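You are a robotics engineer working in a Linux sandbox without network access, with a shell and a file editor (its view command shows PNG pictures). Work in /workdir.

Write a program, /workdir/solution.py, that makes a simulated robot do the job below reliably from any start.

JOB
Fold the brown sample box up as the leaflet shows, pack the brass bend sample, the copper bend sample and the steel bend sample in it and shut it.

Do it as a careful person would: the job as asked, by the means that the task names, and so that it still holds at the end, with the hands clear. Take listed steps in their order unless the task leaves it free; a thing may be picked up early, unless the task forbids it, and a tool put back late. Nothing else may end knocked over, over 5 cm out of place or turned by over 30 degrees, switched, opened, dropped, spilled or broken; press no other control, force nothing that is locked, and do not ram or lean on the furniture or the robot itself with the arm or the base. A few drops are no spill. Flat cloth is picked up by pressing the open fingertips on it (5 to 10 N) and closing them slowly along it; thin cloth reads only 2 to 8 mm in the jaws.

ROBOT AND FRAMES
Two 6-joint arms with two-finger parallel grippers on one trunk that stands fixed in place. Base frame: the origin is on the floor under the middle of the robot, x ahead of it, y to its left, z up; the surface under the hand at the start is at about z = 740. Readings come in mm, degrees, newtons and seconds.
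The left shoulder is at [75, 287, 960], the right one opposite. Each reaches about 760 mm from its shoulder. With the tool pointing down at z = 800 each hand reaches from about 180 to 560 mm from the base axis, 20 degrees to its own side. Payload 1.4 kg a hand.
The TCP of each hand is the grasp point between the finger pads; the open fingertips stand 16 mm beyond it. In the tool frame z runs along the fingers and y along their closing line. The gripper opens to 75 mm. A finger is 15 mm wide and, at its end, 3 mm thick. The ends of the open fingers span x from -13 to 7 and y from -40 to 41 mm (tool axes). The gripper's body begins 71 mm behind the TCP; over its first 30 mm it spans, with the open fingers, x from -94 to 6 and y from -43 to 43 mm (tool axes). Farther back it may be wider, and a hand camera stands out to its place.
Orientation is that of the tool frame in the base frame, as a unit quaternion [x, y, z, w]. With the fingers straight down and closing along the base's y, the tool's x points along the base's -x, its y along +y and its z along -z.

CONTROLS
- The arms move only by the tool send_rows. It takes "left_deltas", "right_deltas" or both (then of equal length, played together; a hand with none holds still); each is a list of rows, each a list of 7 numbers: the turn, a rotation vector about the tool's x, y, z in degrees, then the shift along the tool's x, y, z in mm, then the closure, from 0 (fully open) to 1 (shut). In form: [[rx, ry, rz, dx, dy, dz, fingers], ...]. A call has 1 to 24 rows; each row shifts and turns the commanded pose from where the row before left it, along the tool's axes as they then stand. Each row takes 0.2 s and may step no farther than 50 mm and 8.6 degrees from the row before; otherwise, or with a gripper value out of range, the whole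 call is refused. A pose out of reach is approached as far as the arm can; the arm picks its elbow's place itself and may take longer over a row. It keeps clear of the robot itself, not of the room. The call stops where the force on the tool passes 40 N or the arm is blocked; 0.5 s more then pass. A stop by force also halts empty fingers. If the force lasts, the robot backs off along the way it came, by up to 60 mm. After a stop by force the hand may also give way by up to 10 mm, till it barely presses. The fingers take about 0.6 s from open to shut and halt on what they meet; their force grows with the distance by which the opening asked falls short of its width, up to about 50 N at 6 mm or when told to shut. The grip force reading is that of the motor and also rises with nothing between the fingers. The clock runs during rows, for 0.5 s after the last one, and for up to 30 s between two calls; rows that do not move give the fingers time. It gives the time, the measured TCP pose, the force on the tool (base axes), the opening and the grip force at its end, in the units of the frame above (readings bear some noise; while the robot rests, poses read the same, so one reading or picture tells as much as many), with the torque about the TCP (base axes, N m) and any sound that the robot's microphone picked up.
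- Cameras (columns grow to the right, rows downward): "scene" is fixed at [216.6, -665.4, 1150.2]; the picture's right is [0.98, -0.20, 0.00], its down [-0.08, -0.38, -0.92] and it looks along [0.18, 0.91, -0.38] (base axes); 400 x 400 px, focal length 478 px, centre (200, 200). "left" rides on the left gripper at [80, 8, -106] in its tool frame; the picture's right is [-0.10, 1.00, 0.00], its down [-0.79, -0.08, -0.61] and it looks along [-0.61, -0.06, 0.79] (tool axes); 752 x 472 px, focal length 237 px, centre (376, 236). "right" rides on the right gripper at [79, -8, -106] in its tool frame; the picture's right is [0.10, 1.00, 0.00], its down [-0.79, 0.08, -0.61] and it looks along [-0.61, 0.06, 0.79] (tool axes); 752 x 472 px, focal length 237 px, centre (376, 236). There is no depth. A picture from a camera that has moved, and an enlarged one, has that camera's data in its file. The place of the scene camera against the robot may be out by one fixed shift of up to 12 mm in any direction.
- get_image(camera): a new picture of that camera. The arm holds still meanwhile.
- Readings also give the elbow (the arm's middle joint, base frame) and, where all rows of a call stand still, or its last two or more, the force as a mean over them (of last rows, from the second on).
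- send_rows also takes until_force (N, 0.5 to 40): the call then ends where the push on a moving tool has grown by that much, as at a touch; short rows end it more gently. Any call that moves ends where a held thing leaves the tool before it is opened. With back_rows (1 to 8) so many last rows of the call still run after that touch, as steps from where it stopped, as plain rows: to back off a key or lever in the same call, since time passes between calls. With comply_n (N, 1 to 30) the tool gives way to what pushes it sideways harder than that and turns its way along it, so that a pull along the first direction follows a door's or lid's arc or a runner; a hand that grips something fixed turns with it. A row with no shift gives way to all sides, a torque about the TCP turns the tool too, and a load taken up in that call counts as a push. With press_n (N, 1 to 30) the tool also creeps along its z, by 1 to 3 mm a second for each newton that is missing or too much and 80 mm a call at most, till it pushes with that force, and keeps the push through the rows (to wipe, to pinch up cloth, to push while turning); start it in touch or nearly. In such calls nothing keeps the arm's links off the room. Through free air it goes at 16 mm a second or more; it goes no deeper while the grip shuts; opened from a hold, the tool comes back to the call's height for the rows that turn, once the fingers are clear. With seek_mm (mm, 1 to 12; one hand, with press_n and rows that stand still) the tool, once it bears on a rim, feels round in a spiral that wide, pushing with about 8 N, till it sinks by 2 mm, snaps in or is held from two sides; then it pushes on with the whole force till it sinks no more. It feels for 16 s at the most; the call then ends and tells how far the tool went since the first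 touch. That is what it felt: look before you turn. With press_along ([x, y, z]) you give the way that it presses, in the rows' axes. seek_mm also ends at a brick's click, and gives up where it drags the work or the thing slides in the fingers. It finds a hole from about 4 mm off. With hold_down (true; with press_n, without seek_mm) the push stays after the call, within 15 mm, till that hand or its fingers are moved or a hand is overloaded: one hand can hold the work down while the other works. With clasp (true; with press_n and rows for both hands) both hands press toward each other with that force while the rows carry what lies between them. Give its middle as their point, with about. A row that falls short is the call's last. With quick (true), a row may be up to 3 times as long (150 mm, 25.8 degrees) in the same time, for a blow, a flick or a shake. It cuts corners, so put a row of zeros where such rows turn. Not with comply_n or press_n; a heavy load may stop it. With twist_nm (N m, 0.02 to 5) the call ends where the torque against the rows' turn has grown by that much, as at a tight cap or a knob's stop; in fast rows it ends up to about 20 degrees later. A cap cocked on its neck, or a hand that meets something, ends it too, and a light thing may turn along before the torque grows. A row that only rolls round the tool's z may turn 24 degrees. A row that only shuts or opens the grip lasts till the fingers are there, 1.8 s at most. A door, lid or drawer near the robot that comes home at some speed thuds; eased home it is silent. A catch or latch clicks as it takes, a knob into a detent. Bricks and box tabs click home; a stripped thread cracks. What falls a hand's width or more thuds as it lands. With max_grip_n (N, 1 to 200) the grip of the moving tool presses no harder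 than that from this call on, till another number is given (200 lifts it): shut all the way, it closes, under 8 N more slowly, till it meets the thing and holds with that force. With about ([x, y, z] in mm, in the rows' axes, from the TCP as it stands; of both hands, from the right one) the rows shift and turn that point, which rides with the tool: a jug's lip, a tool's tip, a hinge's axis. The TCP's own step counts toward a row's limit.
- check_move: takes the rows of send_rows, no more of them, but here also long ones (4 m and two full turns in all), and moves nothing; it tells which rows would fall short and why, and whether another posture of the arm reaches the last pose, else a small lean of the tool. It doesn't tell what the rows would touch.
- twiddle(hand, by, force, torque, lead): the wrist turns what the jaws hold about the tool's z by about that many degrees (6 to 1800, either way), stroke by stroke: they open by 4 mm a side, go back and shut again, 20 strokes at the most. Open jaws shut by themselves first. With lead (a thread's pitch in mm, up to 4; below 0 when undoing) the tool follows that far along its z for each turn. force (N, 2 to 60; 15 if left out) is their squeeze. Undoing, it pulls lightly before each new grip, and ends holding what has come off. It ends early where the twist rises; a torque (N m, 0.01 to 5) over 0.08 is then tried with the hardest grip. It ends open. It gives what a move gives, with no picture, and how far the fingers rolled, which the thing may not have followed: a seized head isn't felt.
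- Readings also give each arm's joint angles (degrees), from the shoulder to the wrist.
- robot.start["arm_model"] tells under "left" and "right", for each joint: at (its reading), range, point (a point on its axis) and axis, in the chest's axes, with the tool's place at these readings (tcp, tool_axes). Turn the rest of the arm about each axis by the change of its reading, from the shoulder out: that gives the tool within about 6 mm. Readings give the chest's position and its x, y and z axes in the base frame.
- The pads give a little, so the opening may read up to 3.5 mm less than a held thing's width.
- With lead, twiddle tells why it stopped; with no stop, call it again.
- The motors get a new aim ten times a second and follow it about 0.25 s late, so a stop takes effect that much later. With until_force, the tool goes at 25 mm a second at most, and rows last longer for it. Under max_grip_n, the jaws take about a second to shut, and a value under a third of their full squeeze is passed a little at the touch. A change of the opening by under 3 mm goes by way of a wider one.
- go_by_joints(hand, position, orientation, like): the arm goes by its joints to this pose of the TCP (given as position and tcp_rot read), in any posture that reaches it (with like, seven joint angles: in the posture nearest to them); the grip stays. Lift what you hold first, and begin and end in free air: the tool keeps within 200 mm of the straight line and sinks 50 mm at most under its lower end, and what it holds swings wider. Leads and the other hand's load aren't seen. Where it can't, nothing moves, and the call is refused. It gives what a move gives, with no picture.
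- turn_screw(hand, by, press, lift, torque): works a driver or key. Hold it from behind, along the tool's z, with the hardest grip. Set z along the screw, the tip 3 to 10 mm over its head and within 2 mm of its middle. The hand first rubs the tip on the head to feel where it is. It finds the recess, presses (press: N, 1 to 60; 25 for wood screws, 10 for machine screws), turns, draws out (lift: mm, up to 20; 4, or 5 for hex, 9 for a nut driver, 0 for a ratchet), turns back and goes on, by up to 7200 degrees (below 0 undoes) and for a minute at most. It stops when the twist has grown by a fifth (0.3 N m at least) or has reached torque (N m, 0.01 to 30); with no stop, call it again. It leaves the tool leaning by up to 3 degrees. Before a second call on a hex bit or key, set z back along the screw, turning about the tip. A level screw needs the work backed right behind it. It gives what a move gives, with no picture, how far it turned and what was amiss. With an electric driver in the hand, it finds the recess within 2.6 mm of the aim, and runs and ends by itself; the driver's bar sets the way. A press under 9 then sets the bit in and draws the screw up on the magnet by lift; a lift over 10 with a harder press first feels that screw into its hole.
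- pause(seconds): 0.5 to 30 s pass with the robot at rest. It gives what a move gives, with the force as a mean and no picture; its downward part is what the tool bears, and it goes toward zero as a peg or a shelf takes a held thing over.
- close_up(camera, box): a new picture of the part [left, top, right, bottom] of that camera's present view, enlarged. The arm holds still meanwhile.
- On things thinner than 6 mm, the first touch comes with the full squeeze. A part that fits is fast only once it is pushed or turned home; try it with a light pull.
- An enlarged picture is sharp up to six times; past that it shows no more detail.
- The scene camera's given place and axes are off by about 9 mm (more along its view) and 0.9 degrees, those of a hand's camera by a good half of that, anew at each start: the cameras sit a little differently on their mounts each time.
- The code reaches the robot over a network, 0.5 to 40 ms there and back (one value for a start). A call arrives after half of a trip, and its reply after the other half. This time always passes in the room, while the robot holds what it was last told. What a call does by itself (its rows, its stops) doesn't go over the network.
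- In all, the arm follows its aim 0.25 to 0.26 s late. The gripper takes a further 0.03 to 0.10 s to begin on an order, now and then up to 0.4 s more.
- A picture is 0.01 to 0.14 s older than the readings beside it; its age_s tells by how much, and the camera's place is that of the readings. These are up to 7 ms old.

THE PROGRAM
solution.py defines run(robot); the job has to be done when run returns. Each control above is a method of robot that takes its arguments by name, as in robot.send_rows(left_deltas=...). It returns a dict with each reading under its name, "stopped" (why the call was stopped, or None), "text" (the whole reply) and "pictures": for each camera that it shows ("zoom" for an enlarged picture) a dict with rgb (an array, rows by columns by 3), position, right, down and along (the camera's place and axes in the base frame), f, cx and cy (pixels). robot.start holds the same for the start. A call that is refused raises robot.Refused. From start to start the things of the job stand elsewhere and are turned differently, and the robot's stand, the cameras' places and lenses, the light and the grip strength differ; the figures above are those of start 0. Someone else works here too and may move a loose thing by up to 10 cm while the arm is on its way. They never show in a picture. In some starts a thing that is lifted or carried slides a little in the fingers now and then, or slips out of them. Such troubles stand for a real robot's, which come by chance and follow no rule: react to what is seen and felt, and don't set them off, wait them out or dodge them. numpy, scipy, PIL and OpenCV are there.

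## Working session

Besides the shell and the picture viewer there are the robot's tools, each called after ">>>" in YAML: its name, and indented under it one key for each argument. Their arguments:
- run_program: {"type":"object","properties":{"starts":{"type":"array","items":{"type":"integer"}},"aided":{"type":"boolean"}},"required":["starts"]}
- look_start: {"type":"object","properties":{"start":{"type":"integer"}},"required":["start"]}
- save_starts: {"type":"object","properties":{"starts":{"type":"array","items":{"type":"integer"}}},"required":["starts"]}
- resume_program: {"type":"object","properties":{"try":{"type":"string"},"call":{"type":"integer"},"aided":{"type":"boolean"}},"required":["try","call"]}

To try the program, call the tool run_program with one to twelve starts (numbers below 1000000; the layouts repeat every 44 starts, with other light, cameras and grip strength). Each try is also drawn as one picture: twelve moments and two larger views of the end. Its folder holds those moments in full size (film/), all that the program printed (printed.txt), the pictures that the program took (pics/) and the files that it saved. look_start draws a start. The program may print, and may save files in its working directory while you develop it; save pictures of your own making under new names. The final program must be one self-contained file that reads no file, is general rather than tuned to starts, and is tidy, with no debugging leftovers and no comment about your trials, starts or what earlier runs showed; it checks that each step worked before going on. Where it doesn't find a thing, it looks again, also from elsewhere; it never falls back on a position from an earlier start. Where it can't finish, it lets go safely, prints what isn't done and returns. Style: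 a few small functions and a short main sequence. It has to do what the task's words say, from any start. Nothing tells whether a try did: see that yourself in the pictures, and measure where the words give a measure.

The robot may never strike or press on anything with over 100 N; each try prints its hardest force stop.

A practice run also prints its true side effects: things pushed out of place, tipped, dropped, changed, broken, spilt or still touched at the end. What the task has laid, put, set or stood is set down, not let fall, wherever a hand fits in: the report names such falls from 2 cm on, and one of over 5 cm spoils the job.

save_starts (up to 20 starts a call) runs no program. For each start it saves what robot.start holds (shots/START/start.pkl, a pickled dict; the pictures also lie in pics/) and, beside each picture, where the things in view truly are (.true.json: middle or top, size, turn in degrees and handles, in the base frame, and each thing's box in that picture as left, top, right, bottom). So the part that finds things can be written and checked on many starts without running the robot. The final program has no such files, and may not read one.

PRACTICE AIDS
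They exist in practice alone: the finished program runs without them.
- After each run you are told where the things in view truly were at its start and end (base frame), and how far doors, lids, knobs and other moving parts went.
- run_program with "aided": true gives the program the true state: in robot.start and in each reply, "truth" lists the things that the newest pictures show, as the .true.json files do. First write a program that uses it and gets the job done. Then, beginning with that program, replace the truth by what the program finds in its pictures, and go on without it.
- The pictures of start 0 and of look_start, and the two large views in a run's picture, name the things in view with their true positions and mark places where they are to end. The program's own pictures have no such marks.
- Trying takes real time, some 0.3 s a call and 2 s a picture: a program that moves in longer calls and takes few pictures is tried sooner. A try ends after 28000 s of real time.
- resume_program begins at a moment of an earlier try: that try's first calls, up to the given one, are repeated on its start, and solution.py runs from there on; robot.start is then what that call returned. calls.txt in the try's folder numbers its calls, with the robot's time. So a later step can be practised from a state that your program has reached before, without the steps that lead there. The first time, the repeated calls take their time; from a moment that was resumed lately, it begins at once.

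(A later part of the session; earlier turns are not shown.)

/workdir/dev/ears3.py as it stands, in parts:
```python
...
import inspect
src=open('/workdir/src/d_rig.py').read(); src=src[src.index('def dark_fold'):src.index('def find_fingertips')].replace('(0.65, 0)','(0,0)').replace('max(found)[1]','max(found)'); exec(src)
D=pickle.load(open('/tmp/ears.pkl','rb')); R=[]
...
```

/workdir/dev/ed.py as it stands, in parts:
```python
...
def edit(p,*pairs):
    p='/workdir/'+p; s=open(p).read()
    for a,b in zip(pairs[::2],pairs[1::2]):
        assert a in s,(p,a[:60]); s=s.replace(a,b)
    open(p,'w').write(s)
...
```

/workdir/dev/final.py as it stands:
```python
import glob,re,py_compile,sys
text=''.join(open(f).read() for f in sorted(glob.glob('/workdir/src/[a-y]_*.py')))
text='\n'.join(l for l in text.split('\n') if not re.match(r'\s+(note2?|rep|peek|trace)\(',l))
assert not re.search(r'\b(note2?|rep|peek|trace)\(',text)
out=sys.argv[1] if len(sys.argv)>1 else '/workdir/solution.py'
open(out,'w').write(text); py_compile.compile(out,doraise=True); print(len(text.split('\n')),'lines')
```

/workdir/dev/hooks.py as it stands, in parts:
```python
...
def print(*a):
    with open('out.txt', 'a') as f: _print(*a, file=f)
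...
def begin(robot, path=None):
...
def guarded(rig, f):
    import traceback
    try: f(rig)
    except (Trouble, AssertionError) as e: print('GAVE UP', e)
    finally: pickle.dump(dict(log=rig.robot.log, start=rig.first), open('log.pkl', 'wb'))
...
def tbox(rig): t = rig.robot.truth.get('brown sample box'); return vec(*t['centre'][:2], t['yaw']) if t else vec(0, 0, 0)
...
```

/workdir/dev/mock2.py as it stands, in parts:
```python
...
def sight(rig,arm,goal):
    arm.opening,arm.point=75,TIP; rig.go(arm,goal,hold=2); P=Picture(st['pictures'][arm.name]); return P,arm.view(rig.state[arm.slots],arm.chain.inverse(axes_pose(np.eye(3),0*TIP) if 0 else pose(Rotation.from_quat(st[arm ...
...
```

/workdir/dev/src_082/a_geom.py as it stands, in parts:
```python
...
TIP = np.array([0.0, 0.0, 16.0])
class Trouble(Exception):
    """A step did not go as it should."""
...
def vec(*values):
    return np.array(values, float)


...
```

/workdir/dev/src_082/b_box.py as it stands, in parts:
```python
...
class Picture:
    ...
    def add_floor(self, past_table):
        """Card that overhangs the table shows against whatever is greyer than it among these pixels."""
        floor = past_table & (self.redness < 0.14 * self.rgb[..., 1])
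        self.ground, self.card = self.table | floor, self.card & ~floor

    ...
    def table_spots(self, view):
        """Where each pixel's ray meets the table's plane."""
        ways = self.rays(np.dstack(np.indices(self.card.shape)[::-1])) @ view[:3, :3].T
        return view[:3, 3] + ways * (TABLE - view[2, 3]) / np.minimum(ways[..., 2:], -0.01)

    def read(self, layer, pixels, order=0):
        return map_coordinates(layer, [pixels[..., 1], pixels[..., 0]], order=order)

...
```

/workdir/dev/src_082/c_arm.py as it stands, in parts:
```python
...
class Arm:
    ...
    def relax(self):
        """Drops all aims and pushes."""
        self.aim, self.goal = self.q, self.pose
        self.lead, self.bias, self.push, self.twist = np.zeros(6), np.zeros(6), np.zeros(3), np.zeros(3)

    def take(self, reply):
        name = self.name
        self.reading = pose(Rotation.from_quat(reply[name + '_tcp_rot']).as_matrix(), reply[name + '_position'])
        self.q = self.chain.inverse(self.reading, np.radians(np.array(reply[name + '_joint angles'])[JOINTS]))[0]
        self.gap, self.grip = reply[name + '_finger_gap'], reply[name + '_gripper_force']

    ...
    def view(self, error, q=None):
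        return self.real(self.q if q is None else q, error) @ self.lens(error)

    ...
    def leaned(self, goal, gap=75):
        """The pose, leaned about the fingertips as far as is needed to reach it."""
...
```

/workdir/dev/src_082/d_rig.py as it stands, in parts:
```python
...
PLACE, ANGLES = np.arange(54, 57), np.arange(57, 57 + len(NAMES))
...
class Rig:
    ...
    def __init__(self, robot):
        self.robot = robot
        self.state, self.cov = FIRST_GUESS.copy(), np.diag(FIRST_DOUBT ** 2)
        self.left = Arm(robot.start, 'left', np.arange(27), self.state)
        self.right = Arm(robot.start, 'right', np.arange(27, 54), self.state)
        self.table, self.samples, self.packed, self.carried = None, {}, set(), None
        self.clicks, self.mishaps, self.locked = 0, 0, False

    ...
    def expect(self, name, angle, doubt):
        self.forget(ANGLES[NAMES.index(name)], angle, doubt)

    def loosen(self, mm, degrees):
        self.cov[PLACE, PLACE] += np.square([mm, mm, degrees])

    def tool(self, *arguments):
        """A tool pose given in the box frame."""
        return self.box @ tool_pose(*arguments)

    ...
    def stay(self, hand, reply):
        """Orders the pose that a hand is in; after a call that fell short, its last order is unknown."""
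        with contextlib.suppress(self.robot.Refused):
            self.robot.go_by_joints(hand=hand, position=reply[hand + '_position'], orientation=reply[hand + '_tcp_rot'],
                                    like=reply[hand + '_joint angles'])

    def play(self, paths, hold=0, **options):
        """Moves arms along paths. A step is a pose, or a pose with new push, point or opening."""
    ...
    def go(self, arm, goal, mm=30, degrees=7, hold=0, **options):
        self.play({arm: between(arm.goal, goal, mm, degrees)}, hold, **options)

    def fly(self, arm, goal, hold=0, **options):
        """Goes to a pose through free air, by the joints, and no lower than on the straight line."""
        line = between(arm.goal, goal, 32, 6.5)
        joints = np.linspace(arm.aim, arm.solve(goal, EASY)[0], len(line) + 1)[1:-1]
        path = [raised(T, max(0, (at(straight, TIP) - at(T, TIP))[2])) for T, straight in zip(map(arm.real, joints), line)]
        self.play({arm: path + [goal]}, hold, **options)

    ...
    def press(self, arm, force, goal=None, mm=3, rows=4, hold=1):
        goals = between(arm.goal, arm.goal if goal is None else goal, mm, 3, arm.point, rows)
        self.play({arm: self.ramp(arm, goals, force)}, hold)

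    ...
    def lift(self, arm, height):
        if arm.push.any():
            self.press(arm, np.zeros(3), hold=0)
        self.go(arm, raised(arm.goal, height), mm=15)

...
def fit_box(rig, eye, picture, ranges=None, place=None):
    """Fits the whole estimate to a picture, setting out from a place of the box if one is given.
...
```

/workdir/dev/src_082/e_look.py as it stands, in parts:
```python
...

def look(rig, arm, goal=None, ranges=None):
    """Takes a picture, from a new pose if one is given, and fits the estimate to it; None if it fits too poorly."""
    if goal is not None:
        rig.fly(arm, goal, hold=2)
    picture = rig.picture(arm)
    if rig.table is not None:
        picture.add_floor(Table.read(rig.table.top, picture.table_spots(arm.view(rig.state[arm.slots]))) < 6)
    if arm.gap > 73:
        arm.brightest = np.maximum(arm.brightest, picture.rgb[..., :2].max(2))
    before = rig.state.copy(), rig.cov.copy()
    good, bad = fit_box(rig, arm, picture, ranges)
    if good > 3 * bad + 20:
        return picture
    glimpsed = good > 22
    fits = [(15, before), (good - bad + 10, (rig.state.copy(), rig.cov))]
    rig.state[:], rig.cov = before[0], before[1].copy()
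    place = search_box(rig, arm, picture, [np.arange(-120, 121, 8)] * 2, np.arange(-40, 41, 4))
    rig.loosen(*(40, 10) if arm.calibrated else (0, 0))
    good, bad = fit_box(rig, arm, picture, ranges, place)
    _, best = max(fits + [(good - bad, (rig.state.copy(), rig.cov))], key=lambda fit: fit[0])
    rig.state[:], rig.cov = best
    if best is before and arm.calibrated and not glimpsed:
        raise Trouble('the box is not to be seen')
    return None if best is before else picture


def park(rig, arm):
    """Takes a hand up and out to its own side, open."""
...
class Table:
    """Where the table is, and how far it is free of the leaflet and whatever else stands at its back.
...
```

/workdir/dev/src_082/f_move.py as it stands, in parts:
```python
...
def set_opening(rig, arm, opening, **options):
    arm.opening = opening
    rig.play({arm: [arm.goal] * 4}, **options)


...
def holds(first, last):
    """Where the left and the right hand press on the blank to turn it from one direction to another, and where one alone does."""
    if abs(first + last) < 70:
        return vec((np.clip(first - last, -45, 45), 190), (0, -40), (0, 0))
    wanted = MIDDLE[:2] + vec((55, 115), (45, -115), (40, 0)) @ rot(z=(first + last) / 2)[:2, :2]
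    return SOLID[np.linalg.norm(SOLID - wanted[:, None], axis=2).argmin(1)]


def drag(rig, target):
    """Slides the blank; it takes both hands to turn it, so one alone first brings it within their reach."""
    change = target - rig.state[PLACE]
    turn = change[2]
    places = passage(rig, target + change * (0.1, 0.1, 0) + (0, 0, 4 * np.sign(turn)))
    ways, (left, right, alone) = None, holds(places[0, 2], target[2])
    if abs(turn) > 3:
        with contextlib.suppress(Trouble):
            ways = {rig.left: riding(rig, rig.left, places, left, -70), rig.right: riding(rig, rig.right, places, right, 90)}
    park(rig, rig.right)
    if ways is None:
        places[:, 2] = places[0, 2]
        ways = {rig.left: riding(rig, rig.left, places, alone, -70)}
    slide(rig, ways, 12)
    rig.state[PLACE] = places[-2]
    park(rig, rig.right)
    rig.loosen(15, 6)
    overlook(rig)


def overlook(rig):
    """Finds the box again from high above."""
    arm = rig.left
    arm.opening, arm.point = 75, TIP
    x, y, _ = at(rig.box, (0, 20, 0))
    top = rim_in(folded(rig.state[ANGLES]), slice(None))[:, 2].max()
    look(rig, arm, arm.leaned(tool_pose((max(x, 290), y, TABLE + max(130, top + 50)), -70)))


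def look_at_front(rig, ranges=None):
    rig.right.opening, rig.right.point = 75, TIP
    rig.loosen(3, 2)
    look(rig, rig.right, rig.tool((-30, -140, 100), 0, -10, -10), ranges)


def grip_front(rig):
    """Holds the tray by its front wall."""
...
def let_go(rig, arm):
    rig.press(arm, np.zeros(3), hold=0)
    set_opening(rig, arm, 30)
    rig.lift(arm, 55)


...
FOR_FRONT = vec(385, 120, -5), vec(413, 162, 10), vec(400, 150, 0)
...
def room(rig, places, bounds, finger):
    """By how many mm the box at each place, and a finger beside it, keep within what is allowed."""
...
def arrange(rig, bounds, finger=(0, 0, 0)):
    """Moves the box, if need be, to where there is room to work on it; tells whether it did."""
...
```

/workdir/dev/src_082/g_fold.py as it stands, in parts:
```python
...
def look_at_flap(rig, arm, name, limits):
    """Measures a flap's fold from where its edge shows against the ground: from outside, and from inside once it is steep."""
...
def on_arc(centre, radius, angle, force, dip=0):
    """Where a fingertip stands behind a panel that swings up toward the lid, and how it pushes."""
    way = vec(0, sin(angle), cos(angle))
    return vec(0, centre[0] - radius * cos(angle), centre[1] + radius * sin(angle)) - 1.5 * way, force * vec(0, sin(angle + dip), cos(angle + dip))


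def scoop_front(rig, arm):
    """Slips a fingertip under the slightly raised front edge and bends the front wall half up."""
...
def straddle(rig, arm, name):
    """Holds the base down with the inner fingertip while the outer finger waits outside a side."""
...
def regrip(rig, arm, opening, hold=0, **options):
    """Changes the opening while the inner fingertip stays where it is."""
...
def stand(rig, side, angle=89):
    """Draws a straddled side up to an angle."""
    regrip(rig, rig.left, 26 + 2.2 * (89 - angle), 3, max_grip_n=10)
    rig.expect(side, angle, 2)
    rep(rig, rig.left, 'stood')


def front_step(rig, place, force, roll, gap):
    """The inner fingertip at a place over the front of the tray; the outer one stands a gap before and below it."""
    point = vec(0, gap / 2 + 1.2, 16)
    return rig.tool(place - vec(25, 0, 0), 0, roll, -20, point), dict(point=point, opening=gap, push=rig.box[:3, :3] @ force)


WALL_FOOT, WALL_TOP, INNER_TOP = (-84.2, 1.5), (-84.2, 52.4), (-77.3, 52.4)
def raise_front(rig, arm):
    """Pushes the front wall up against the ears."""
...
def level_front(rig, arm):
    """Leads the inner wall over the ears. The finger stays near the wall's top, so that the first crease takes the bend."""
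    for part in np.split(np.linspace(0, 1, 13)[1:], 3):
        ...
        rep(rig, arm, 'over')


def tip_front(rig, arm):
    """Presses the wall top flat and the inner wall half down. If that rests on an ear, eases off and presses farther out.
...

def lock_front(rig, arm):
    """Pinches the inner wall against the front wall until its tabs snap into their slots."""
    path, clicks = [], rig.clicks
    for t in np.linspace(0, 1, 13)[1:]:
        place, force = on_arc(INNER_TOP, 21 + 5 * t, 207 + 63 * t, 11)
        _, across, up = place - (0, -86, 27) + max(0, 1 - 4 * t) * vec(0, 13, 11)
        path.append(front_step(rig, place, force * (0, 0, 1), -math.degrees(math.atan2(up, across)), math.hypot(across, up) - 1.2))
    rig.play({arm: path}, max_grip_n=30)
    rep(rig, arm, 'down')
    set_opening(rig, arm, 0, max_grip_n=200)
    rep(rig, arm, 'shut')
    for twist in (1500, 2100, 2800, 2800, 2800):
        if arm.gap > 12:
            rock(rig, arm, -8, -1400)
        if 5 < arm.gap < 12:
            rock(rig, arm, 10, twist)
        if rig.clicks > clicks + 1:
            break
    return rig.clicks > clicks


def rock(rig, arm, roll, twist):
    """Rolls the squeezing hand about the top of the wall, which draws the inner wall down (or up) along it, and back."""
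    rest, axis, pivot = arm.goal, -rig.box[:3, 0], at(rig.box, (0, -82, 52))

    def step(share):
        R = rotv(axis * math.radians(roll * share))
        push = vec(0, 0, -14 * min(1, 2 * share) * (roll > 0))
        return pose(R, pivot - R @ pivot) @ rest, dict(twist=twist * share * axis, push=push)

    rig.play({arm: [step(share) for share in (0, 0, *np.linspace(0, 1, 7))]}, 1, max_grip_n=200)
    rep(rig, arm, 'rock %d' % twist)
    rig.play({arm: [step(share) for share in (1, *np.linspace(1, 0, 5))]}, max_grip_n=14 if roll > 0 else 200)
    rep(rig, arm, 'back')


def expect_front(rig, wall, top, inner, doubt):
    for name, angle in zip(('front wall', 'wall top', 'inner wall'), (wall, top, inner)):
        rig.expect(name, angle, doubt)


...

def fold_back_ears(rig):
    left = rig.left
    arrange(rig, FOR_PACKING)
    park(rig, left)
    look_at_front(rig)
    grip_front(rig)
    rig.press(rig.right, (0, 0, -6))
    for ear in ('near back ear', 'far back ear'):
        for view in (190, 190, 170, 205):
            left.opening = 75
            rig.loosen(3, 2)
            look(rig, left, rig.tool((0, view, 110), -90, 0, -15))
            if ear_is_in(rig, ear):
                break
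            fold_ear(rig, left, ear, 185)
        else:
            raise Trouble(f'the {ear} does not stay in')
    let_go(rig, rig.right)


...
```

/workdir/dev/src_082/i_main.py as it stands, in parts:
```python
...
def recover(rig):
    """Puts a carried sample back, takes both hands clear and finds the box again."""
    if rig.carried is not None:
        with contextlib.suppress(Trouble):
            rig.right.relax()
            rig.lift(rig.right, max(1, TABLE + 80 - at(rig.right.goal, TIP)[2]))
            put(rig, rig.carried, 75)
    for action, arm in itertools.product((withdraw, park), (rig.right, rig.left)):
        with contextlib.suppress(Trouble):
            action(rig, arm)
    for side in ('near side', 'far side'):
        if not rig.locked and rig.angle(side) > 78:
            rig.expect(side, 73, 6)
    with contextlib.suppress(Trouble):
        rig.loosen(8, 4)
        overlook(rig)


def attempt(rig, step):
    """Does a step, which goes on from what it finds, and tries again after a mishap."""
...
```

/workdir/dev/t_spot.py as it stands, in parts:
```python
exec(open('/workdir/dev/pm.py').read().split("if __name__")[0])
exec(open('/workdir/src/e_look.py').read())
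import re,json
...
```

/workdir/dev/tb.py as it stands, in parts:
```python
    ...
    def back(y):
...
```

```bash
cd /workdir && cat > /tmp/e3.py <<'E'
exec(open('dev/ed.py').read())
s=open('src/g_fold.py').read()
a=s.index('def lock_front'); b=s.index('def rock(')
s=s[:a]+'''def pinch_front(rig, arm):
    """Pinches the inner wall against the front wall."""
    path = []
    for t in np.linspace(0, 1, 13)[1:]:
        place, force = on_arc(INNER_TOP, 21 + 5 * t, 207 + 63 * t, 11)
        _, across, up = place - (0, -86, 27) + max(0, 1 - 4 * t) * vec(0, 13, 11)
        path.append(front_step(rig, place, force * (0, 0, 1), -math.degrees(math.atan2(up, across)), math.hypot(across, up) - 1.2))
    rig.play({arm: path}, max_grip_n=30)
    rep(rig, arm, 'down')
    expect_tray(rig, STANDING, 1.5)


def lock_front(rig, arm, twists):
    """Works the pinched inner wall down until its tabs are heard to snap into their slots."""
    rest = arm.goal
    set_opening(rig, arm, 0, max_grip_n=200)
    rep(rig, arm, 'shut')
    for twist in twists:
        try:
            if arm.gap > 12:
                rock(rig, arm, -8, -1400)
            if 5 < arm.gap < 12:
                rock(rig, arm, 10, twist)
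        except Trouble:
            rig.press(rig.left, (0, 0, -15), hold=0)
            rig.go(arm, rest, mm=3, degrees=3, hold=2, max_grip_n=200)
        if rig.clicks > 1:
            return


'''+s[b:]
a=s.index('def expect_front'); b=s.index('def fold_back_ears')
s=s[:a]+'''# folds of the front wall, its top, the inner wall, the sides and the front ears
STANDING, SPRUNG = (90, 77, 103, 89.5, 90), (48, 41, 65, 73, 83)


def expect_front(rig, folds, doubt):
    for name, angle in zip(('front wall', 'wall top', 'inner wall'), folds):
        rig.expect(name, angle, doubt)


def expect_tray(rig, folds, doubt):
    expect_front(rig, folds, doubt)
    for side in ('near', 'far'):
        rig.expect(side + ' side', folds[3], doubt * 2 / 3)
        rig.expect(side + ' front ear', folds[4], doubt)


def leave_front(rig):
    let_go(rig, rig.right)
    park(rig, rig.right)
    regrip(rig, rig.left, 74)
    rig.lift(rig.left, 75)


def roll_over(rig):
    """Raises the front wall and rolls the inner wall over the ears, while the left hand stands up the sides."""
    left, right = rig.left, rig.right
    if rig.angle('front wall') < 17 or room(rig, rig.state[None, PLACE], FOR_FRONT, (0, 0, 0))[0] < -15:
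        arrange(rig, FOR_FRONT)
    look_at_flap(rig, left, 'near side', (40, 70, 95))
    straddle(rig, left, 'near side')
    for _ in range(4):
        look_at_front(rig, {'front wall': (0, rig.angle('front wall'), 70)})
        if rig.angle('front wall') > 17:
            break
        scoop_front(rig, right)
        rig.expect('front wall', 30, 8)
    else:
        raise Trouble('the front wall does not come up')
    raise_front(rig, right)
    stand(rig, 'near side')
    expect_front(rig, (48, 25, 18), 8)
    level_front(rig, right)
    regrip(rig, left, 74)
    rig.lift(left, 75)
    straddle(rig, left, 'far side')
    stand(rig, 'far side')
    expect_front(rig, (48, 50, 40), 8)
    rig.rolled, rig.clicks = True, 0
    if tip_front(rig, right):
        pinch_front(rig, right)
        lock_front(rig, right, (1500, 2100, 2800, 2800))
    leave_front(rig)


def press_home(rig):
    """Takes a new hold on a front wall that stands but has not snapped in, and works it down."""
    straddle(rig, rig.left, 'far side')
    look_at_front(rig)
    grip_front(rig)
    lock_front(rig, rig.right, (2800, 3200))
    leave_front(rig)


def front_stands(rig):
    """Whether the front wall holds itself and both sides upright with the hands clear, or has sprung back."""
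    rig.loosen(8, 4)
    picture, _ = sight(rig, rig.left, rig.left.leaned(rig.tool((0, 20, 110), -90)))
    state, cov = rig.state.copy(), rig.cov.copy()
    fits = [(25, None, state, cov)]
    for folds, doubt in ((STANDING, 1.5), (SPRUNG, 5)):
        rig.state[:], rig.cov = state, cov.copy()
        expect_tray(rig, folds, doubt)
        good, bad = fit_box(rig, rig.left, picture)
        fits.append((good - bad, folds, rig.state.copy(), rig.cov))
    _, folds, rig.state[:], rig.cov = max(fits, key=lambda fit: fit[0])
    rep(rig, rig.left, 'rolled %s' % [fit[0] for fit in fits])
    if folds is None:
        raise Trouble('the front wall is not to be made out')
    return folds is STANDING


def roll_front(rig):
    """Closes the front of the tray. A wall that goes on standing after three more presses needs no click."""
    for tries in range(5):
        if not (rig.rolled and front_stands(rig)):
            roll_over(rig)
        elif rig.clicks or tries > 3:
            rig.locked = True
            return
        else:
            press_home(rig)
    raise Trouble('the front wall does not hold the sides')


'''+s[b:]
open('src/g_fold.py','w').write(s)
edit('src/d_rig.py',"self.clicks, self.mishaps, self.locked = 0, 0, False","self.clicks, self.mishaps, self.rolled, self.locked = 0, 0, False, False")
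edit('src/i_main.py',"if not rig.locked and rig.angle(side) > 78:","if not rig.rolled and rig.angle(side) > 78:")
edit('src/f_move.py',"""    ways, (left, right, alone) = None, holds(places[0, 2], target[2])
""","""    ways, (left, right, alone) = None, holds(places[0, 2], target[2])
    if rig.angle('front wall') > 17:
        right = alone = vec(0, 50)
""")
E
python3 /tmp/e3.py; grep -n "expect_front\|rig.locked\|rig.rolled" src/*.py | cut -c1-150; sed -n 60,90p dev/mock2.py
```

```text
src/f_move.py:140:    points = np.array([[-70, -70, 0], [-70, np.clip(finger[1], 70, 240), 0], [0, -70 if rig.locked else -205, 0], finger, *rim])
src/f_move.py:161:        (tow if rig.locked else drag)(rig, target)
src/f_move.py:191:    if rig.locked:
src/f_move.py:208:    places = [*places[::4], places[-1], places[-1] if rig.locked else best_place(rig, FOR_FRONT)[0]]
src/g_fold.py:368:def expect_front(rig, folds, doubt):
src/g_fold.py:374:    expect_front(rig, folds, doubt)
src/g_fold.py:404:    expect_front(rig, (48, 25, 18), 8)
src/g_fold.py:410:    expect_front(rig, (48, 50, 40), 8)
src/g_fold.py:411:    rig.rolled, rig.clicks = True, 0
src/g_fold.py:448:        if not (rig.rolled and front_stands(rig)):
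src/g_fold.py:451:            rig.locked = True
src/i_main.py:25:        if not rig.rolled and rig.angle(side) > 78:
G['take'],G['put']=take,put
def _ti(t,rig,S): t.top=np.minimum(GRID[...,1]+{'10':105,'17':-0+200,'18':250}.get(s,330),GRID[...,0]-{'18':335}.get(s,200)); t.free={'17':495,'11':540}.get(s,650)-GRID[...,0]
Table.__init__=_ti; G['ckpt']=lambda *a:None; G['note2']=lambda *a:None
for n in('fit_fingertips','peek'): G[n]=lambda *a,**k:None
Rig.picture=Rig.settle=lambda *a,**k:None
G['rep']=G['note']=lambda *a,**k:None
_begin=G['begin']
def begin(robot,*a):
    rig=_begin(robot,*a)
    for h in(rig.left,rig.right):
        m.T[h.name]=h.ordered.copy(); q=np.zeros(7); q[JOINTS]=np.degrees(h.q); m.r[h.name+'_joint angles']=q; m.ch[h.name]=h.chain
        m.r[h.name+'_position']=h.reading[:3,3]; m.r[h.name+'_tcp_rot']=Rotation.from_matrix(h.reading[:3,:3]).as_quat(); m.r[h.name+'_finger_gap']=h.gap
    return rig
G['begin']=begin
m=M()
if len(sys.argv)>2: exec(open(sys.argv[2]).read())
else: run(m); print('time',m.r['clock']); [print(k,v) for k,v in WORST.items()]
```

```bash
cd /workdir && cat > /tmp/e4.py <<'E'
exec(open('dev/ed.py').read())
edit('src/e_look.py',
'''def look(rig, arm, goal=None, ranges=None):
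''','''def box_picture(rig, arm):
    picture = rig.picture(arm)
    if rig.table is not None:
        picture.add_floor(Table.read(rig.table.top, picture.table_spots(arm.view(rig.state[arm.slots]))) < 6)
    return picture


def look(rig, arm, goal=None, ranges=None):
''',
'''    picture = rig.picture(arm)
    if rig.table is not None:
        picture.add_floor(Table.read(rig.table.top, picture.table_spots(arm.view(rig.state[arm.slots]))) < 6)
    if arm.gap > 73:
''','''    picture = box_picture(rig, arm)
    if arm.gap > 73:
''')
edit('src/g_fold.py',
'''    rig.loosen(8, 4)
    picture, _ = sight(rig, rig.left, rig.left.leaned(rig.tool((0, 20, 110), -90)))
    state, cov = rig.state.copy(), rig.cov.copy()
''','''    arm = rig.left
    arm.opening, arm.point = 75, TIP
    rig.fly(arm, arm.leaned(rig.tool((0, 20, 110), -90)), hold=2)
    rig.loosen(8, 4)
    picture, state, cov = box_picture(rig, arm), rig.state.copy(), rig.cov.copy()
''',
"good, bad = fit_box(rig, rig.left, picture)\n        fits.append((good - bad, folds","good, bad = fit_box(rig, arm, picture)\n        fits.append((good - bad, folds")
E
grep -q "def box_picture" src/e_look.py || python3 /tmp/e4.py; sed -n 1,22p src/e_look.py; grep -n -A20 "^def front_stands" src/g_fold.py
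cat > dev/y5.py <<'E'
def fresh(robot, path):
    rig = begin(robot, path)
    st = robot.start
    for arm in (rig.left, rig.right):
        arm.take(st); rig.stay(arm.name, st); arm.ordered = arm.reading; arm.relax(); arm.opening = 75; arm.point = TIP
    return rig
def job(rig):
    rig.rolled, rig.clicks = True, 0
    expect_tray(rig, STANDING, 1.5)
    recover(rig)
    print(attempt(rig, roll_front), rig.locked, rig.clicks, rig.state[PLACE], tbox(rig), rig.state[ANGLES])
def run(robot): guarded(fresh(robot, '083_start39/lock'), job)
E
sh dev/mk2 y5
```

```text
# ---------------------------------------------------------------- looking round

def box_picture(rig, arm):
    picture = rig.picture(arm)
    if rig.table is not None:
        picture.add_floor(Table.read(rig.table.top, picture.table_spots(arm.view(rig.state[arm.slots]))) < 6)
    return picture


def look(rig, arm, goal=None, ranges=None):
    """Takes a picture, from a new pose if one is given, and fits the estimate to it; None if it fits too poorly."""
    if goal is not None:
        rig.fly(arm, goal, hold=2)
    picture = box_picture(rig, arm)
    if arm.gap > 73:
        arm.brightest = np.maximum(arm.brightest, picture.rgb[..., :2].max(2))
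    before = rig.state.copy(), rig.cov.copy()
    good, bad = fit_box(rig, arm, picture, ranges)
    if good > 3 * bad + 20:
        return picture
427:def front_stands(rig):
428-    """Whether the front wall holds itself and both sides upright with the hands clear, or has sprung back."""
429-    arm = rig.left
430-    arm.opening, arm.point = 75, TIP
431-    rig.fly(arm, arm.leaned(rig.tool((0, 20, 110), -90)), hold=2)
432-    rig.loosen(8, 4)
433-    picture, state, cov = box_picture(rig, arm), rig.state.copy(), rig.cov.copy()
434-    fits = [(25, None, state, cov)]
435-    for folds, doubt in ((STANDING, 1.5), (SPRUNG, 5)):
436-        rig.state[:], rig.cov = state, cov.copy()
437-        expect_tray(rig, folds, doubt)
438-        good, bad = fit_box(rig, arm, picture)
439-        fits.append((good - bad, folds, rig.state.copy(), rig.cov))
440-    _, folds, rig.state[:], rig.cov = max(fits, key=lambda fit: fit[0])
441-    rep(rig, rig.left, 'rolled %s' % [fit[0] for fit in fits])
442-    if folds is None:
443-        raise Trouble('the front wall is not to be made out')
444-    return folds is STANDING
445-
446-
447-def roll_front(rig):
```

>>> resume_program:
  try: "082_start39"
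  call: 605
  aided: true

```text
start 39: the program ran to its end; ended at 590 s after 60 calls; force stops 0; side effects: none; picture: runs/085_start39/film.png
truly, at the start (base frame, mm): brown sample box middle [340.0, 137.0, 742.0], turned 14.0 degrees; brass bend sample middle [355.0, -164.0, 749.0], turned 127.0 degrees; brown sample box inside top [340.0, 139.0, 743.0], turned 14.0 degrees; copper bend sample middle [557.0, -212.0, 749.0], turned 95.0 degrees; steel bend sample middle [370.0, -249.0, 749.0], turned -52.0 degrees; brown sample box left side middle [239.0, 112.0, 742.0], turned to -0.0 degrees (shut 90.0, open 0.0); brown sample box front wall middle [367.0, 31.0, 742.0], turned to 0.0 degrees (shut 90.0, open 0.0); brown sample box left front ear middle [266.0, 5.0, 742.0], turned to 0.0 degrees (shut 90.0, open 0.0); brown sample box wall top middle [374.0, 3.0, 742.0], turned to 0.0 degrees (shut 90.0, open 0.0); brown sample box back wall middle [314.0, 244.0, 742.0], turned to -0.1 degrees (shut 90.0, open 0.0); brown sample box right side middle [442.0, 162.0, 742.0], turned to -0.0 degrees (shut 90.0, open 0.0); brown sample box inner wall middle [381.0, -25.0, 742.0], turned to 0.0 degrees (shut 90.0, open 0.0); brown sample box left back ear middle [212.0, 218.0, 742.0], turned to -0.0 degrees (shut 90.0, open 0.0); brown sample box right front ear middle [468.0, 56.0, 742.0], turned to 0.0 degrees (shut 90.0, open 0.0); brown sample box right back ear middle [415.0, 268.0, 742.0], turned to -0.0 degrees (shut 90.0, open 0.0); brown sample box lid middle [288.0, 345.0, 741.0], turned to 0.1 degrees (shut 90.0, open 0.0)
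truly, at the end (base frame, mm): brown sample box middle [386.0, 155.0, 741.0], turned 2.0 degrees; brass bend sample middle [355.0, -164.0, 749.0], turned 127.0 degrees; brown sample box inside top [386.0, 157.0, 743.0], turned 2.0 degrees; copper bend sample middle [557.0, -212.0, 749.0], turned 95.0 degrees; steel bend sample middle [370.0, -249.0, 749.0], turned -52.0 degrees; brown sample box wall top middle [389.0, 75.0, 793.0], turned to 79.2 degrees (shut 90.0, open 0.0); brown sample box left side middle [306.0, 153.0, 767.0], turned to 88.8 degrees (shut 90.0, open 0.0); brown sample box right side middle [465.0, 158.0, 767.0], turned to 88.8 degrees (shut 90.0, open 0.0); brown sample box inner wall middle [389.0, 78.0, 769.0], turned to 99.9 degrees (shut 90.0, open 0.0); brown sample box front wall middle [389.0, 71.0, 767.0], turned to 89.5 degrees (shut 90.0, open 0.0); brown sample box back wall middle [382.0, 265.0, 742.0], turned to 0.0 degrees (shut 90.0, open 0.0); brown sample box left back ear middle [302.0, 262.0, 767.0], turned to -0.7 degrees (shut 90.0, open 0.0); brown sample box right back ear middle [462.0, 268.0, 767.0], turned to -1.0 degrees (shut 90.0, open 0.0); brown sample box lid middle [378.0, 370.0, 742.0], turned to -0.1 degrees (shut 90.0, open 0.0); brown sample box left lid wing middle [284.0, 369.0, 742.0], turned to 0.4 degrees (shut 90.0, open 0.0); brown sample box right lid wing middle [472.0, 376.0, 742.0], turned to 0.2 degrees (shut 90.0, open 0.0)
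truly, parts that move: brown sample box left side turns from 90 (shut) to 0 (open) degrees: -0 at the start, -0 to 88.8 on the way, 88.8 at the end; brown sample box front wall turns from 90 (shut) to 0 (open) degrees: 0 at the start, 0 to 90.5 on the way, 89.5 at the end; brown sample box left front ear turns from 90 (shut) to 0 (open) degrees: 0 at the start, 0 to 90 on the way, 89.6 at the end; brown sample box wall top turns from 90 (shut) to 0 (open) degrees: 0 at the start, 0 to 80.3 on the way, 79.2 at the end; brown sample box back wall turns from 90 (shut) to 0 (open) degrees: -0.1 at the start, -0.1 to 0.2 on the way, 0 at the end; brown sample box right side turns from 90 (shut) to 0 (open) degrees: -0 at the start, -0 to 90.1 on the way, 88.8 at the end; brown sample box inner wall turns from 90 (shut) to 0 (open) degrees: 0 at the start, 0 to 107.9 on the way, 99.9 at the end; brown sample box left back ear turns from 90 (shut) to 0 (open) degrees: -0 at the start, -0.7 to -0 on the way, -0.7 at the end
```

```bash
cd /workdir && cut -c1-220 $(ls -d runs/*_start39 | tail -1)/out.txt; cp dev/final_082.py solution.py
```

```text
  look left (32, 74) [-11.    1.1   0. ] [400.8 158.    2.7]
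549 rolled [25, 89, -42] l 1,21,108 F-4,2,0 g75/0 NS=88 FS=90 NFE=90 FFE=90 FW=90 WT=72 IW=107
570 shut r -16,-82,26 F-2,-3,-0 g9/39 FS=88
!! 572.5 heard: click, click
572 rock 2800 r -18,-87,24 F1,-0,-15 g12/55 WT=80 IW=100
575 back r -16,-83,19 F-2,-4,-1 g9/10 
  look left (65, 35) [0.5 0.4 0. ] [389.3 160.7   2.7]
590 rolled [25, 89, 30] l -1,18,108 F-3,2,-1 g75/0 
True True 2 [388.8 161.2   2.8] [386. 155.   2.] [  0.   89.6  89.1  90.   90.   -0.    0.   89.1  77.  103.    0.   -0.    0.   -0.    0. ]
```

```bash
cd /workdir && python3 dev/final.py && python3 -m py_compile solution.py && (python3 -m pyflakes solution.py || true) && wc solution.py && diff <(cat dev/final_082.py) solution.py
```

```text
1940 lines
 1939 11257 87421 solution.py
463c463
<         self.clicks, self.mishaps, self.locked = 0, 0, False
---
>         self.clicks, self.mishaps, self.rolled, self.locked = 0, 0, False, False
746a747,753
> def box_picture(rig, arm):
>     picture = rig.picture(arm)
>     if rig.table is not None:
>         picture.add_floor(Table.read(rig.table.top, picture.table_spots(arm.view(rig.state[arm.slots]))) < 6)
>     return picture
> 
> 
751,753c758
<     picture = rig.picture(arm)
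<     if rig.table is not None:
<         picture.add_floor(Table.read(rig.table.top, picture.table_spots(arm.view(rig.state[arm.slots]))) < 6)
---
>     picture = box_picture(rig, arm)
1013a1019,1020
>     if rig.angle('front wall') > 17:
>         right = alone = vec(0, 50)
1591,1593c1598,1600
< def lock_front(rig, arm):
<     """Pinches the inner wall against the front wall until its tabs snap into their slots."""
<     path, clicks = [], rig.clicks
---
> def pinch_front(rig, arm):
>     """Pinches the inner wall against the front wall."""
>     path = []
1598a1606,1611
>     expect_tray(rig, STANDING, 1.5)
> 
> 
> def lock_front(rig, arm, twists):
>     """Works the pinched inner wall down until its tabs are heard to snap into their slots."""
>     rest = arm.goal
1600,1607c1613,1623
<     for twist in (1500, 2100, 2800, 2800, 2800):
<         if arm.gap > 12:
<             rock(rig, arm, -8, -1400)
<         if 5 < arm.gap < 12:
<             rock(rig, arm, 10, twist)
<         if rig.clicks > clicks + 1:
<             break
<     return rig.clicks > clicks
---
>     for twist in twists:
>         try:
>             if arm.gap > 12:
>                 rock(rig, arm, -8, -1400)
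>             if 5 < arm.gap < 12:
>                 rock(rig, arm, 10, twist)
>         except Trouble:
>             rig.press(rig.left, (0, 0, -15), hold=0)
>             rig.go(arm, rest, mm=3, degrees=3, hold=2, max_grip_n=200)
>         if rig.clicks > 1:
>             return
1623,1624c1639,1644
< def expect_front(rig, wall, top, inner, doubt):
<     for name, angle in zip(('front wall', 'wall top', 'inner wall'), (wall, top, inner)):
---
> # folds of the front wall, its top, the inner wall, the sides and the front ears
> STANDING, SPRUNG = (90, 77, 103, 89.5, 90), (48, 41, 65, 73, 83)
> 
> 
> def expect_front(rig, folds, doubt):
>     for name, angle in zip(('front wall', 'wall top', 'inner wall'), folds):
1627a1648,1661
> def expect_tray(rig, folds, doubt):
>     expect_front(rig, folds, doubt)
>     for side in ('near', 'far'):
>         rig.expect(side + ' side', folds[3], doubt * 2 / 3)
>         rig.expect(side + ' front ear', folds[4], doubt)
> 
> 
> def leave_front(rig):
>     let_go(rig, rig.right)
>     park(rig, rig.right)
>     regrip(rig, rig.left, 74)
>     rig.lift(rig.left, 75)
> 
> 
1631c1665
<     if rig.angle('front wall') < 17:
---
>     if rig.angle('front wall') < 17 or room(rig, rig.state[None, PLACE], FOR_FRONT, (0, 0, 0))[0] < -15:
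1645c1679
<     expect_front(rig, 48, 25, 18, 8)
---
>     expect_front(rig, (48, 25, 18), 8)
1651,1660c1685,1690
<     expect_front(rig, 48, 50, 40, 8)
<     rig.locked = tip_front(rig, right) and lock_front(rig, right)
<     if rig.locked:
<         expect_front(rig, 90, 77, 103, 1.5)
<         for ear in ('near front ear', 'far front ear'):
<             rig.expect(ear, 90, 1.5)
<     let_go(rig, right)
<     park(rig, right)
<     regrip(rig, left, 74)
<     rig.lift(left, 75)
---
>     expect_front(rig, (48, 50, 40), 8)
>     rig.rolled, rig.clicks = True, 0
>     if tip_front(rig, right):
>         pinch_front(rig, right)
>         lock_front(rig, right, (1500, 2100, 2800, 2800))
>     leave_front(rig)
1663,1666c1693,1706
< def roll_front(rig):
<     """Closes the front of the tray, and checks that it holds itself and both sides upright."""
<     if not rig.locked:
<         roll_over(rig)
---
> def press_home(rig):
>     """Takes a new hold on a front wall that stands but has not snapped in, and works it down."""
>     straddle(rig, rig.left, 'far side')
>     look_at_front(rig)
>     grip_front(rig)
>     lock_front(rig, rig.right, (2800, 3200))
>     leave_front(rig)
> 
> 
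> def front_stands(rig):
>     """Whether the front wall holds itself and both sides upright with the hands clear, or has sprung back."""
>     arm = rig.left
>     arm.opening, arm.point = 75, TIP
>     rig.fly(arm, arm.leaned(rig.tool((0, 20, 110), -90)), hold=2)
1668,1677c1708,1731
<     rig.left.opening, rig.left.point = 75, TIP
<     walls = 'near side', 'far side', 'front wall'
<     look(rig, rig.left, rig.tool((0, 20, 110), -90, 0, 0), {name: (40, 89, 92) for name in walls})
<     if rig.angle('front wall') < 75 or not rig.locked:
<         rig.locked = False
<         expect_front(rig, min(rig.angle('front wall'), 60), 40, 60, 8)
<     if not rig.locked or rig.angle('near side') + rig.angle('far side') < 158:
<         raise Trouble('the front wall does not hold the sides')
<     for name in walls:
<         rig.expect(name, 89.5, 1)
---
>     picture, state, cov = box_picture(rig, arm), rig.state.copy(), rig.cov.copy()
>     fits = [(25, None, state, cov)]
>     for folds, doubt in ((STANDING, 1.5), (SPRUNG, 5)):
>         rig.state[:], rig.cov = state, cov.copy()
>         expect_tray(rig, folds, doubt)
>         good, bad = fit_box(rig, arm, picture)
>         fits.append((good - bad, folds, rig.state.copy(), rig.cov))
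>     _, folds, rig.state[:], rig.cov = max(fits, key=lambda fit: fit[0])
>     if folds is None:
>         raise Trouble('the front wall is not to be made out')
>     return folds is STANDING
> 
> 
> def roll_front(rig):
>     """Closes the front of the tray. A wall that goes on standing after three more presses needs no click."""
>     for tries in range(5):
>         if not (rig.rolled and front_stands(rig)):
>             roll_over(rig)
>         elif rig.clicks or tries > 3:
>             rig.locked = True
>             return
>         else:
>             press_home(rig)
>     raise Trouble('the front wall does not hold the sides')
1854c1908
<         if not rig.locked and rig.angle(side) > 78:
---
>         if not rig.rolled and rig.angle(side) > 78:
python3.13: No module named pyflakes
```

```bash
cd /workdir && cp solution.py dev/final_086.py && cat > /tmp/undef.py <<'E'
import ast,builtins,sys,dis,types
src=open('/workdir/solution.py').read()
import importlib.util
spec=importlib.util.spec_from_file_location('s','/workdir/solution.py');m=importlib.util.module_from_spec(spec);spec.loader.exec_module(m)
co=compile(src,'s','exec')
used=set()
def walk(c):
    for i in dis.get_instructions(c):
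        if i.opname in('LOAD_GLOBAL','LOAD_NAME'):
            used.add(i.argval)
            if i.opname=='LOAD_GLOBAL' and not hasattr(m,i.argval) and not hasattr(builtins,i.argval): print('undefined',i.argval,c.co_name)
    for k in c.co_consts:
        if isinstance(k,types.CodeType): walk(k)
walk(co)
print('unused',[n for n in vars(m) if not n.startswith('__') and n not in used])
E
python3 /tmp/undef.py; grep -n "expect_front\|rig.locked\|rig.rolled\|rig.clicks\|self.clicks" solution.py; sed -n 1575,1735p solution.py; sed -n 1885,1940p solution.py
```

```text
unused ['run']
463:        self.clicks, self.mishaps, self.rolled, self.locked = 0, 0, False, False
513:            self.clicks += str(reply.get('heard')).count('click')
1100:    points = np.array([[-70, -70, 0], [-70, np.clip(finger[1], 70, 240), 0], [0, -70 if rig.locked else -205, 0], finger, *rim])
1121:        (tow if rig.locked else drag)(rig, target)
1151:    if rig.locked:
1168:    places = [*places[::4], places[-1], places[-1] if rig.locked else best_place(rig, FOR_FRONT)[0]]
1622:        if rig.clicks > 1:
1643:def expect_front(rig, folds, doubt):
1649:    expect_front(rig, folds, doubt)
1679:    expect_front(rig, (48, 25, 18), 8)
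1685:    expect_front(rig, (48, 50, 40), 8)
1686:    rig.rolled, rig.clicks = True, 0
1724:        if not (rig.rolled and front_stands(rig)):
1726:        elif rig.clicks or tries > 3:
1727:            rig.locked = True
1908:        if not rig.rolled and rig.angle(side) > 78:
        rig.play({arm: [front_step(rig, *on_arc(WALL_TOP, 26, 100 + 70 * t, min(9, 3 + 20 * t), 15), -43, 54) for t in part]})


def tip_front(rig, arm):
    """Presses the wall top flat and the inner wall half down. If that rests on an ear, eases off and presses farther out.

    The robot may stop the hand at the bottom of its way, which also ends the left hand's push.
    """
    def step(radius, angle, force, t):
        return front_step(rig, on_arc(WALL_TOP, radius, angle, 0)[0], vec(0, *force), -43 + 10 * t, 54 - 6 * t)

    shares = np.linspace(0, 1, 9)[1:]
    for radius in (26, 32, 38, 42):
        try:
            rig.play({arm: [step(radius, 170 + 35 * t, (1.5, -min(13, 8 + 12 * t)), t) for t in shares]}, 1)
        except Trouble:
            rig.press(rig.left, (0, 0, -15), hold=0)
        if rig.where(arm)[2] < 38:
            return True
        rig.play({arm: [step(radius + 6 * t, 190 - 30 * t, (1.5 + 3.5 * t, -max(2, 13 - 18 * t)), 1 - t) for t in shares]}, 2)
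    return False


def pinch_front(rig, arm):
    """Pinches the inner wall against the front wall."""
    path = []
    for t in np.linspace(0, 1, 13)[1:]:
        place, force = on_arc(INNER_TOP, 21 + 5 * t, 207 + 63 * t, 11)
        _, across, up = place - (0, -86, 27) + max(0, 1 - 4 * t) * vec(0, 13, 11)
        path.append(front_step(rig, place, force * (0, 0, 1), -math.degrees(math.atan2(up, across)), math.hypot(across, up) - 1.2))
    rig.play({arm: path}, max_grip_n=30)
    expect_tray(rig, STANDING, 1.5)


def lock_front(rig, arm, twists):
    """Works the pinched inner wall down until its tabs are heard to snap into their slots."""
    rest = arm.goal
    set_opening(rig, arm, 0, max_grip_n=200)
    for twist in twists:
        try:
            if arm.gap > 12:
                rock(rig, arm, -8, -1400)
            if 5 < arm.gap < 12:
                rock(rig, arm, 10, twist)
        except Trouble:
            rig.press(rig.left, (0, 0, -15), hold=0)
            rig.go(arm, rest, mm=3, degrees=3, hold=2, max_grip_n=200)
        if rig.clicks > 1:
            return


def rock(rig, arm, roll, twist):
    """Rolls the squeezing hand about the top of the wall, which draws the inner wall down (or up) along it, and back."""
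    rest, axis, pivot = arm.goal, -rig.box[:3, 0], at(rig.box, (0, -82, 52))

    def step(share):
        R = rotv(axis * math.radians(roll * share))
        push = vec(0, 0, -14 * min(1, 2 * share) * (roll > 0))
        return pose(R, pivot - R @ pivot) @ rest, dict(twist=twist * share * axis, push=push)

    rig.play({arm: [step(share) for share in (0, 0, *np.linspace(0, 1, 7))]}, 1, max_grip_n=200)
    rig.play({arm: [step(share) for share in (1, *np.linspace(1, 0, 5))]}, max_grip_n=14 if roll > 0 else 200)


# folds of the front wall, its top, the inner wall, the sides and the front ears
STANDING, SPRUNG = (90, 77, 103, 89.5, 90), (48, 41, 65, 73, 83)


def expect_front(rig, folds, doubt):
    for name, angle in zip(('front wall', 'wall top', 'inner wall'), folds):
        rig.expect(name, angle, doubt)


def expect_tray(rig, folds, doubt):
    expect_front(rig, folds, doubt)
    for side in ('near', 'far'):
        rig.expect(side + ' side', folds[3], doubt * 2 / 3)
        rig.expect(side + ' front ear', folds[4], doubt)


def leave_front(rig):
    let_go(rig, rig.right)
    park(rig, rig.right)
    regrip(rig, rig.left, 74)
    rig.lift(rig.left, 75)


def roll_over(rig):
    """Raises the front wall and rolls the inner wall over the ears, while the left hand stands up the sides."""
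    left, right = rig.left, rig.right
    if rig.angle('front wall') < 17 or room(rig, rig.state[None, PLACE], FOR_FRONT, (0, 0, 0))[0] < -15:
        arrange(rig, FOR_FRONT)
    look_at_flap(rig, left, 'near side', (40, 70, 95))
    straddle(rig, left, 'near side')
    for _ in range(4):
        look_at_front(rig, {'front wall': (0, rig.angle('front wall'), 70)})
        if rig.angle('front wall') > 17:
            break
        scoop_front(rig, right)
        rig.expect('front wall', 30, 8)
    else:
        raise Trouble('the front wall does not come up')
    raise_front(rig, right)
    stand(rig, 'near side')
    expect_front(rig, (48, 25, 18), 8)
    level_front(rig, right)
    regrip(rig, left, 74)
    rig.lift(left, 75)
    straddle(rig, left, 'far side')
    stand(rig, 'far side')
    expect_front(rig, (48, 50, 40), 8)
    rig.rolled, rig.clicks = True, 0
    if tip_front(rig, right):
        pinch_front(rig, right)
        lock_front(rig, right, (1500, 2100, 2800, 2800))
    leave_front(rig)


def press_home(rig):
    """Takes a new hold on a front wall that stands but has not snapped in, and works it down."""
    straddle(rig, rig.left, 'far side')
    look_at_front(rig)
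    grip_front(rig)
    lock_front(rig, rig.right, (2800, 3200))
    leave_front(rig)


def front_stands(rig):
    """Whether the front wall holds itself and both sides upright with the hands clear, or has sprung back."""
    arm = rig.left
    arm.opening, arm.point = 75, TIP
    rig.fly(arm, arm.leaned(rig.tool((0, 20, 110), -90)), hold=2)
    rig.loosen(8, 4)
    picture, state, cov = box_picture(rig, arm), rig.state.copy(), rig.cov.copy()
    fits = [(25, None, state, cov)]
    for folds, doubt in ((STANDING, 1.5), (SPRUNG, 5)):
        rig.state[:], rig.cov = state, cov.copy()
        expect_tray(rig, folds, doubt)
        good, bad = fit_box(rig, arm, picture)
        fits.append((good - bad, folds, rig.state.copy(), rig.cov))
    _, folds, rig.state[:], rig.cov = max(fits, key=lambda fit: fit[0])
    if folds is None:
        raise Trouble('the front wall is not to be made out')
    return folds is STANDING


def roll_front(rig):
    """Closes the front of the tray. A wall that goes on standing after three more presses needs no click."""
    for tries in range(5):
        if not (rig.rolled and front_stands(rig)):
            roll_over(rig)
        elif rig.clicks or tries > 3:
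            rig.locked = True
            return
        else:
            press_home(rig)
    raise Trouble('the front wall does not hold the sides')


def fold_back_ears(rig):
    left = rig.left

# ---------------------------------------------------------------- the job

def withdraw(rig, arm):
    """Lets go of the card and draws the fingers out along their length."""
    arm.relax()
    if at(arm.goal, TIP)[2] < TABLE + 150:
        arm.opening = min(arm.gap + 14, 75) if arm.gap > 2 else 0
        rig.play({arm: [arm.goal] * 3})
        rig.back_out(arm, 55)


def recover(rig):
    """Puts a carried sample back, takes both hands clear and finds the box again."""
    if rig.carried is not None:
        with contextlib.suppress(Trouble):
            rig.right.relax()
            rig.lift(rig.right, max(1, TABLE + 80 - at(rig.right.goal, TIP)[2]))
            put(rig, rig.carried, 75)
    for action, arm in itertools.product((withdraw, park), (rig.right, rig.left)):
        with contextlib.suppress(Trouble):
            action(rig, arm)
    for side in ('near side', 'far side'):
        if not rig.rolled and rig.angle(side) > 78:
            rig.expect(side, 73, 6)
    with contextlib.suppress(Trouble):
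        rig.loosen(8, 4)
        overlook(rig)


def attempt(rig, step):
    """Does a step, which goes on from what it finds, and tries again after a mishap."""
    for rig.mishaps in range(7):
        try:
            step(rig)
            return True
        except (Trouble, rig.robot.Refused) as trouble:
            print(f'{step.__name__}: {trouble}')
            recover(rig)
    return False


STEPS = [survey, turn_round, raise_sides, fold_front_ears, roll_front, fold_back_ears, pack_samples, crease_lid, shut_box]


def run(robot):
    rig = Rig(robot)
    left_to_do = list(STEPS)
    while left_to_do and attempt(rig, left_to_do[0]):
        left_to_do.pop(0)
    for arm in (rig.right, rig.left):
        with contextlib.suppress(Trouble, robot.Refused):
            park(rig, arm)
    if left_to_do:
        print('Not done:', ', '.join(step.__name__.replace('_', ' ') for step in left_to_do))
```

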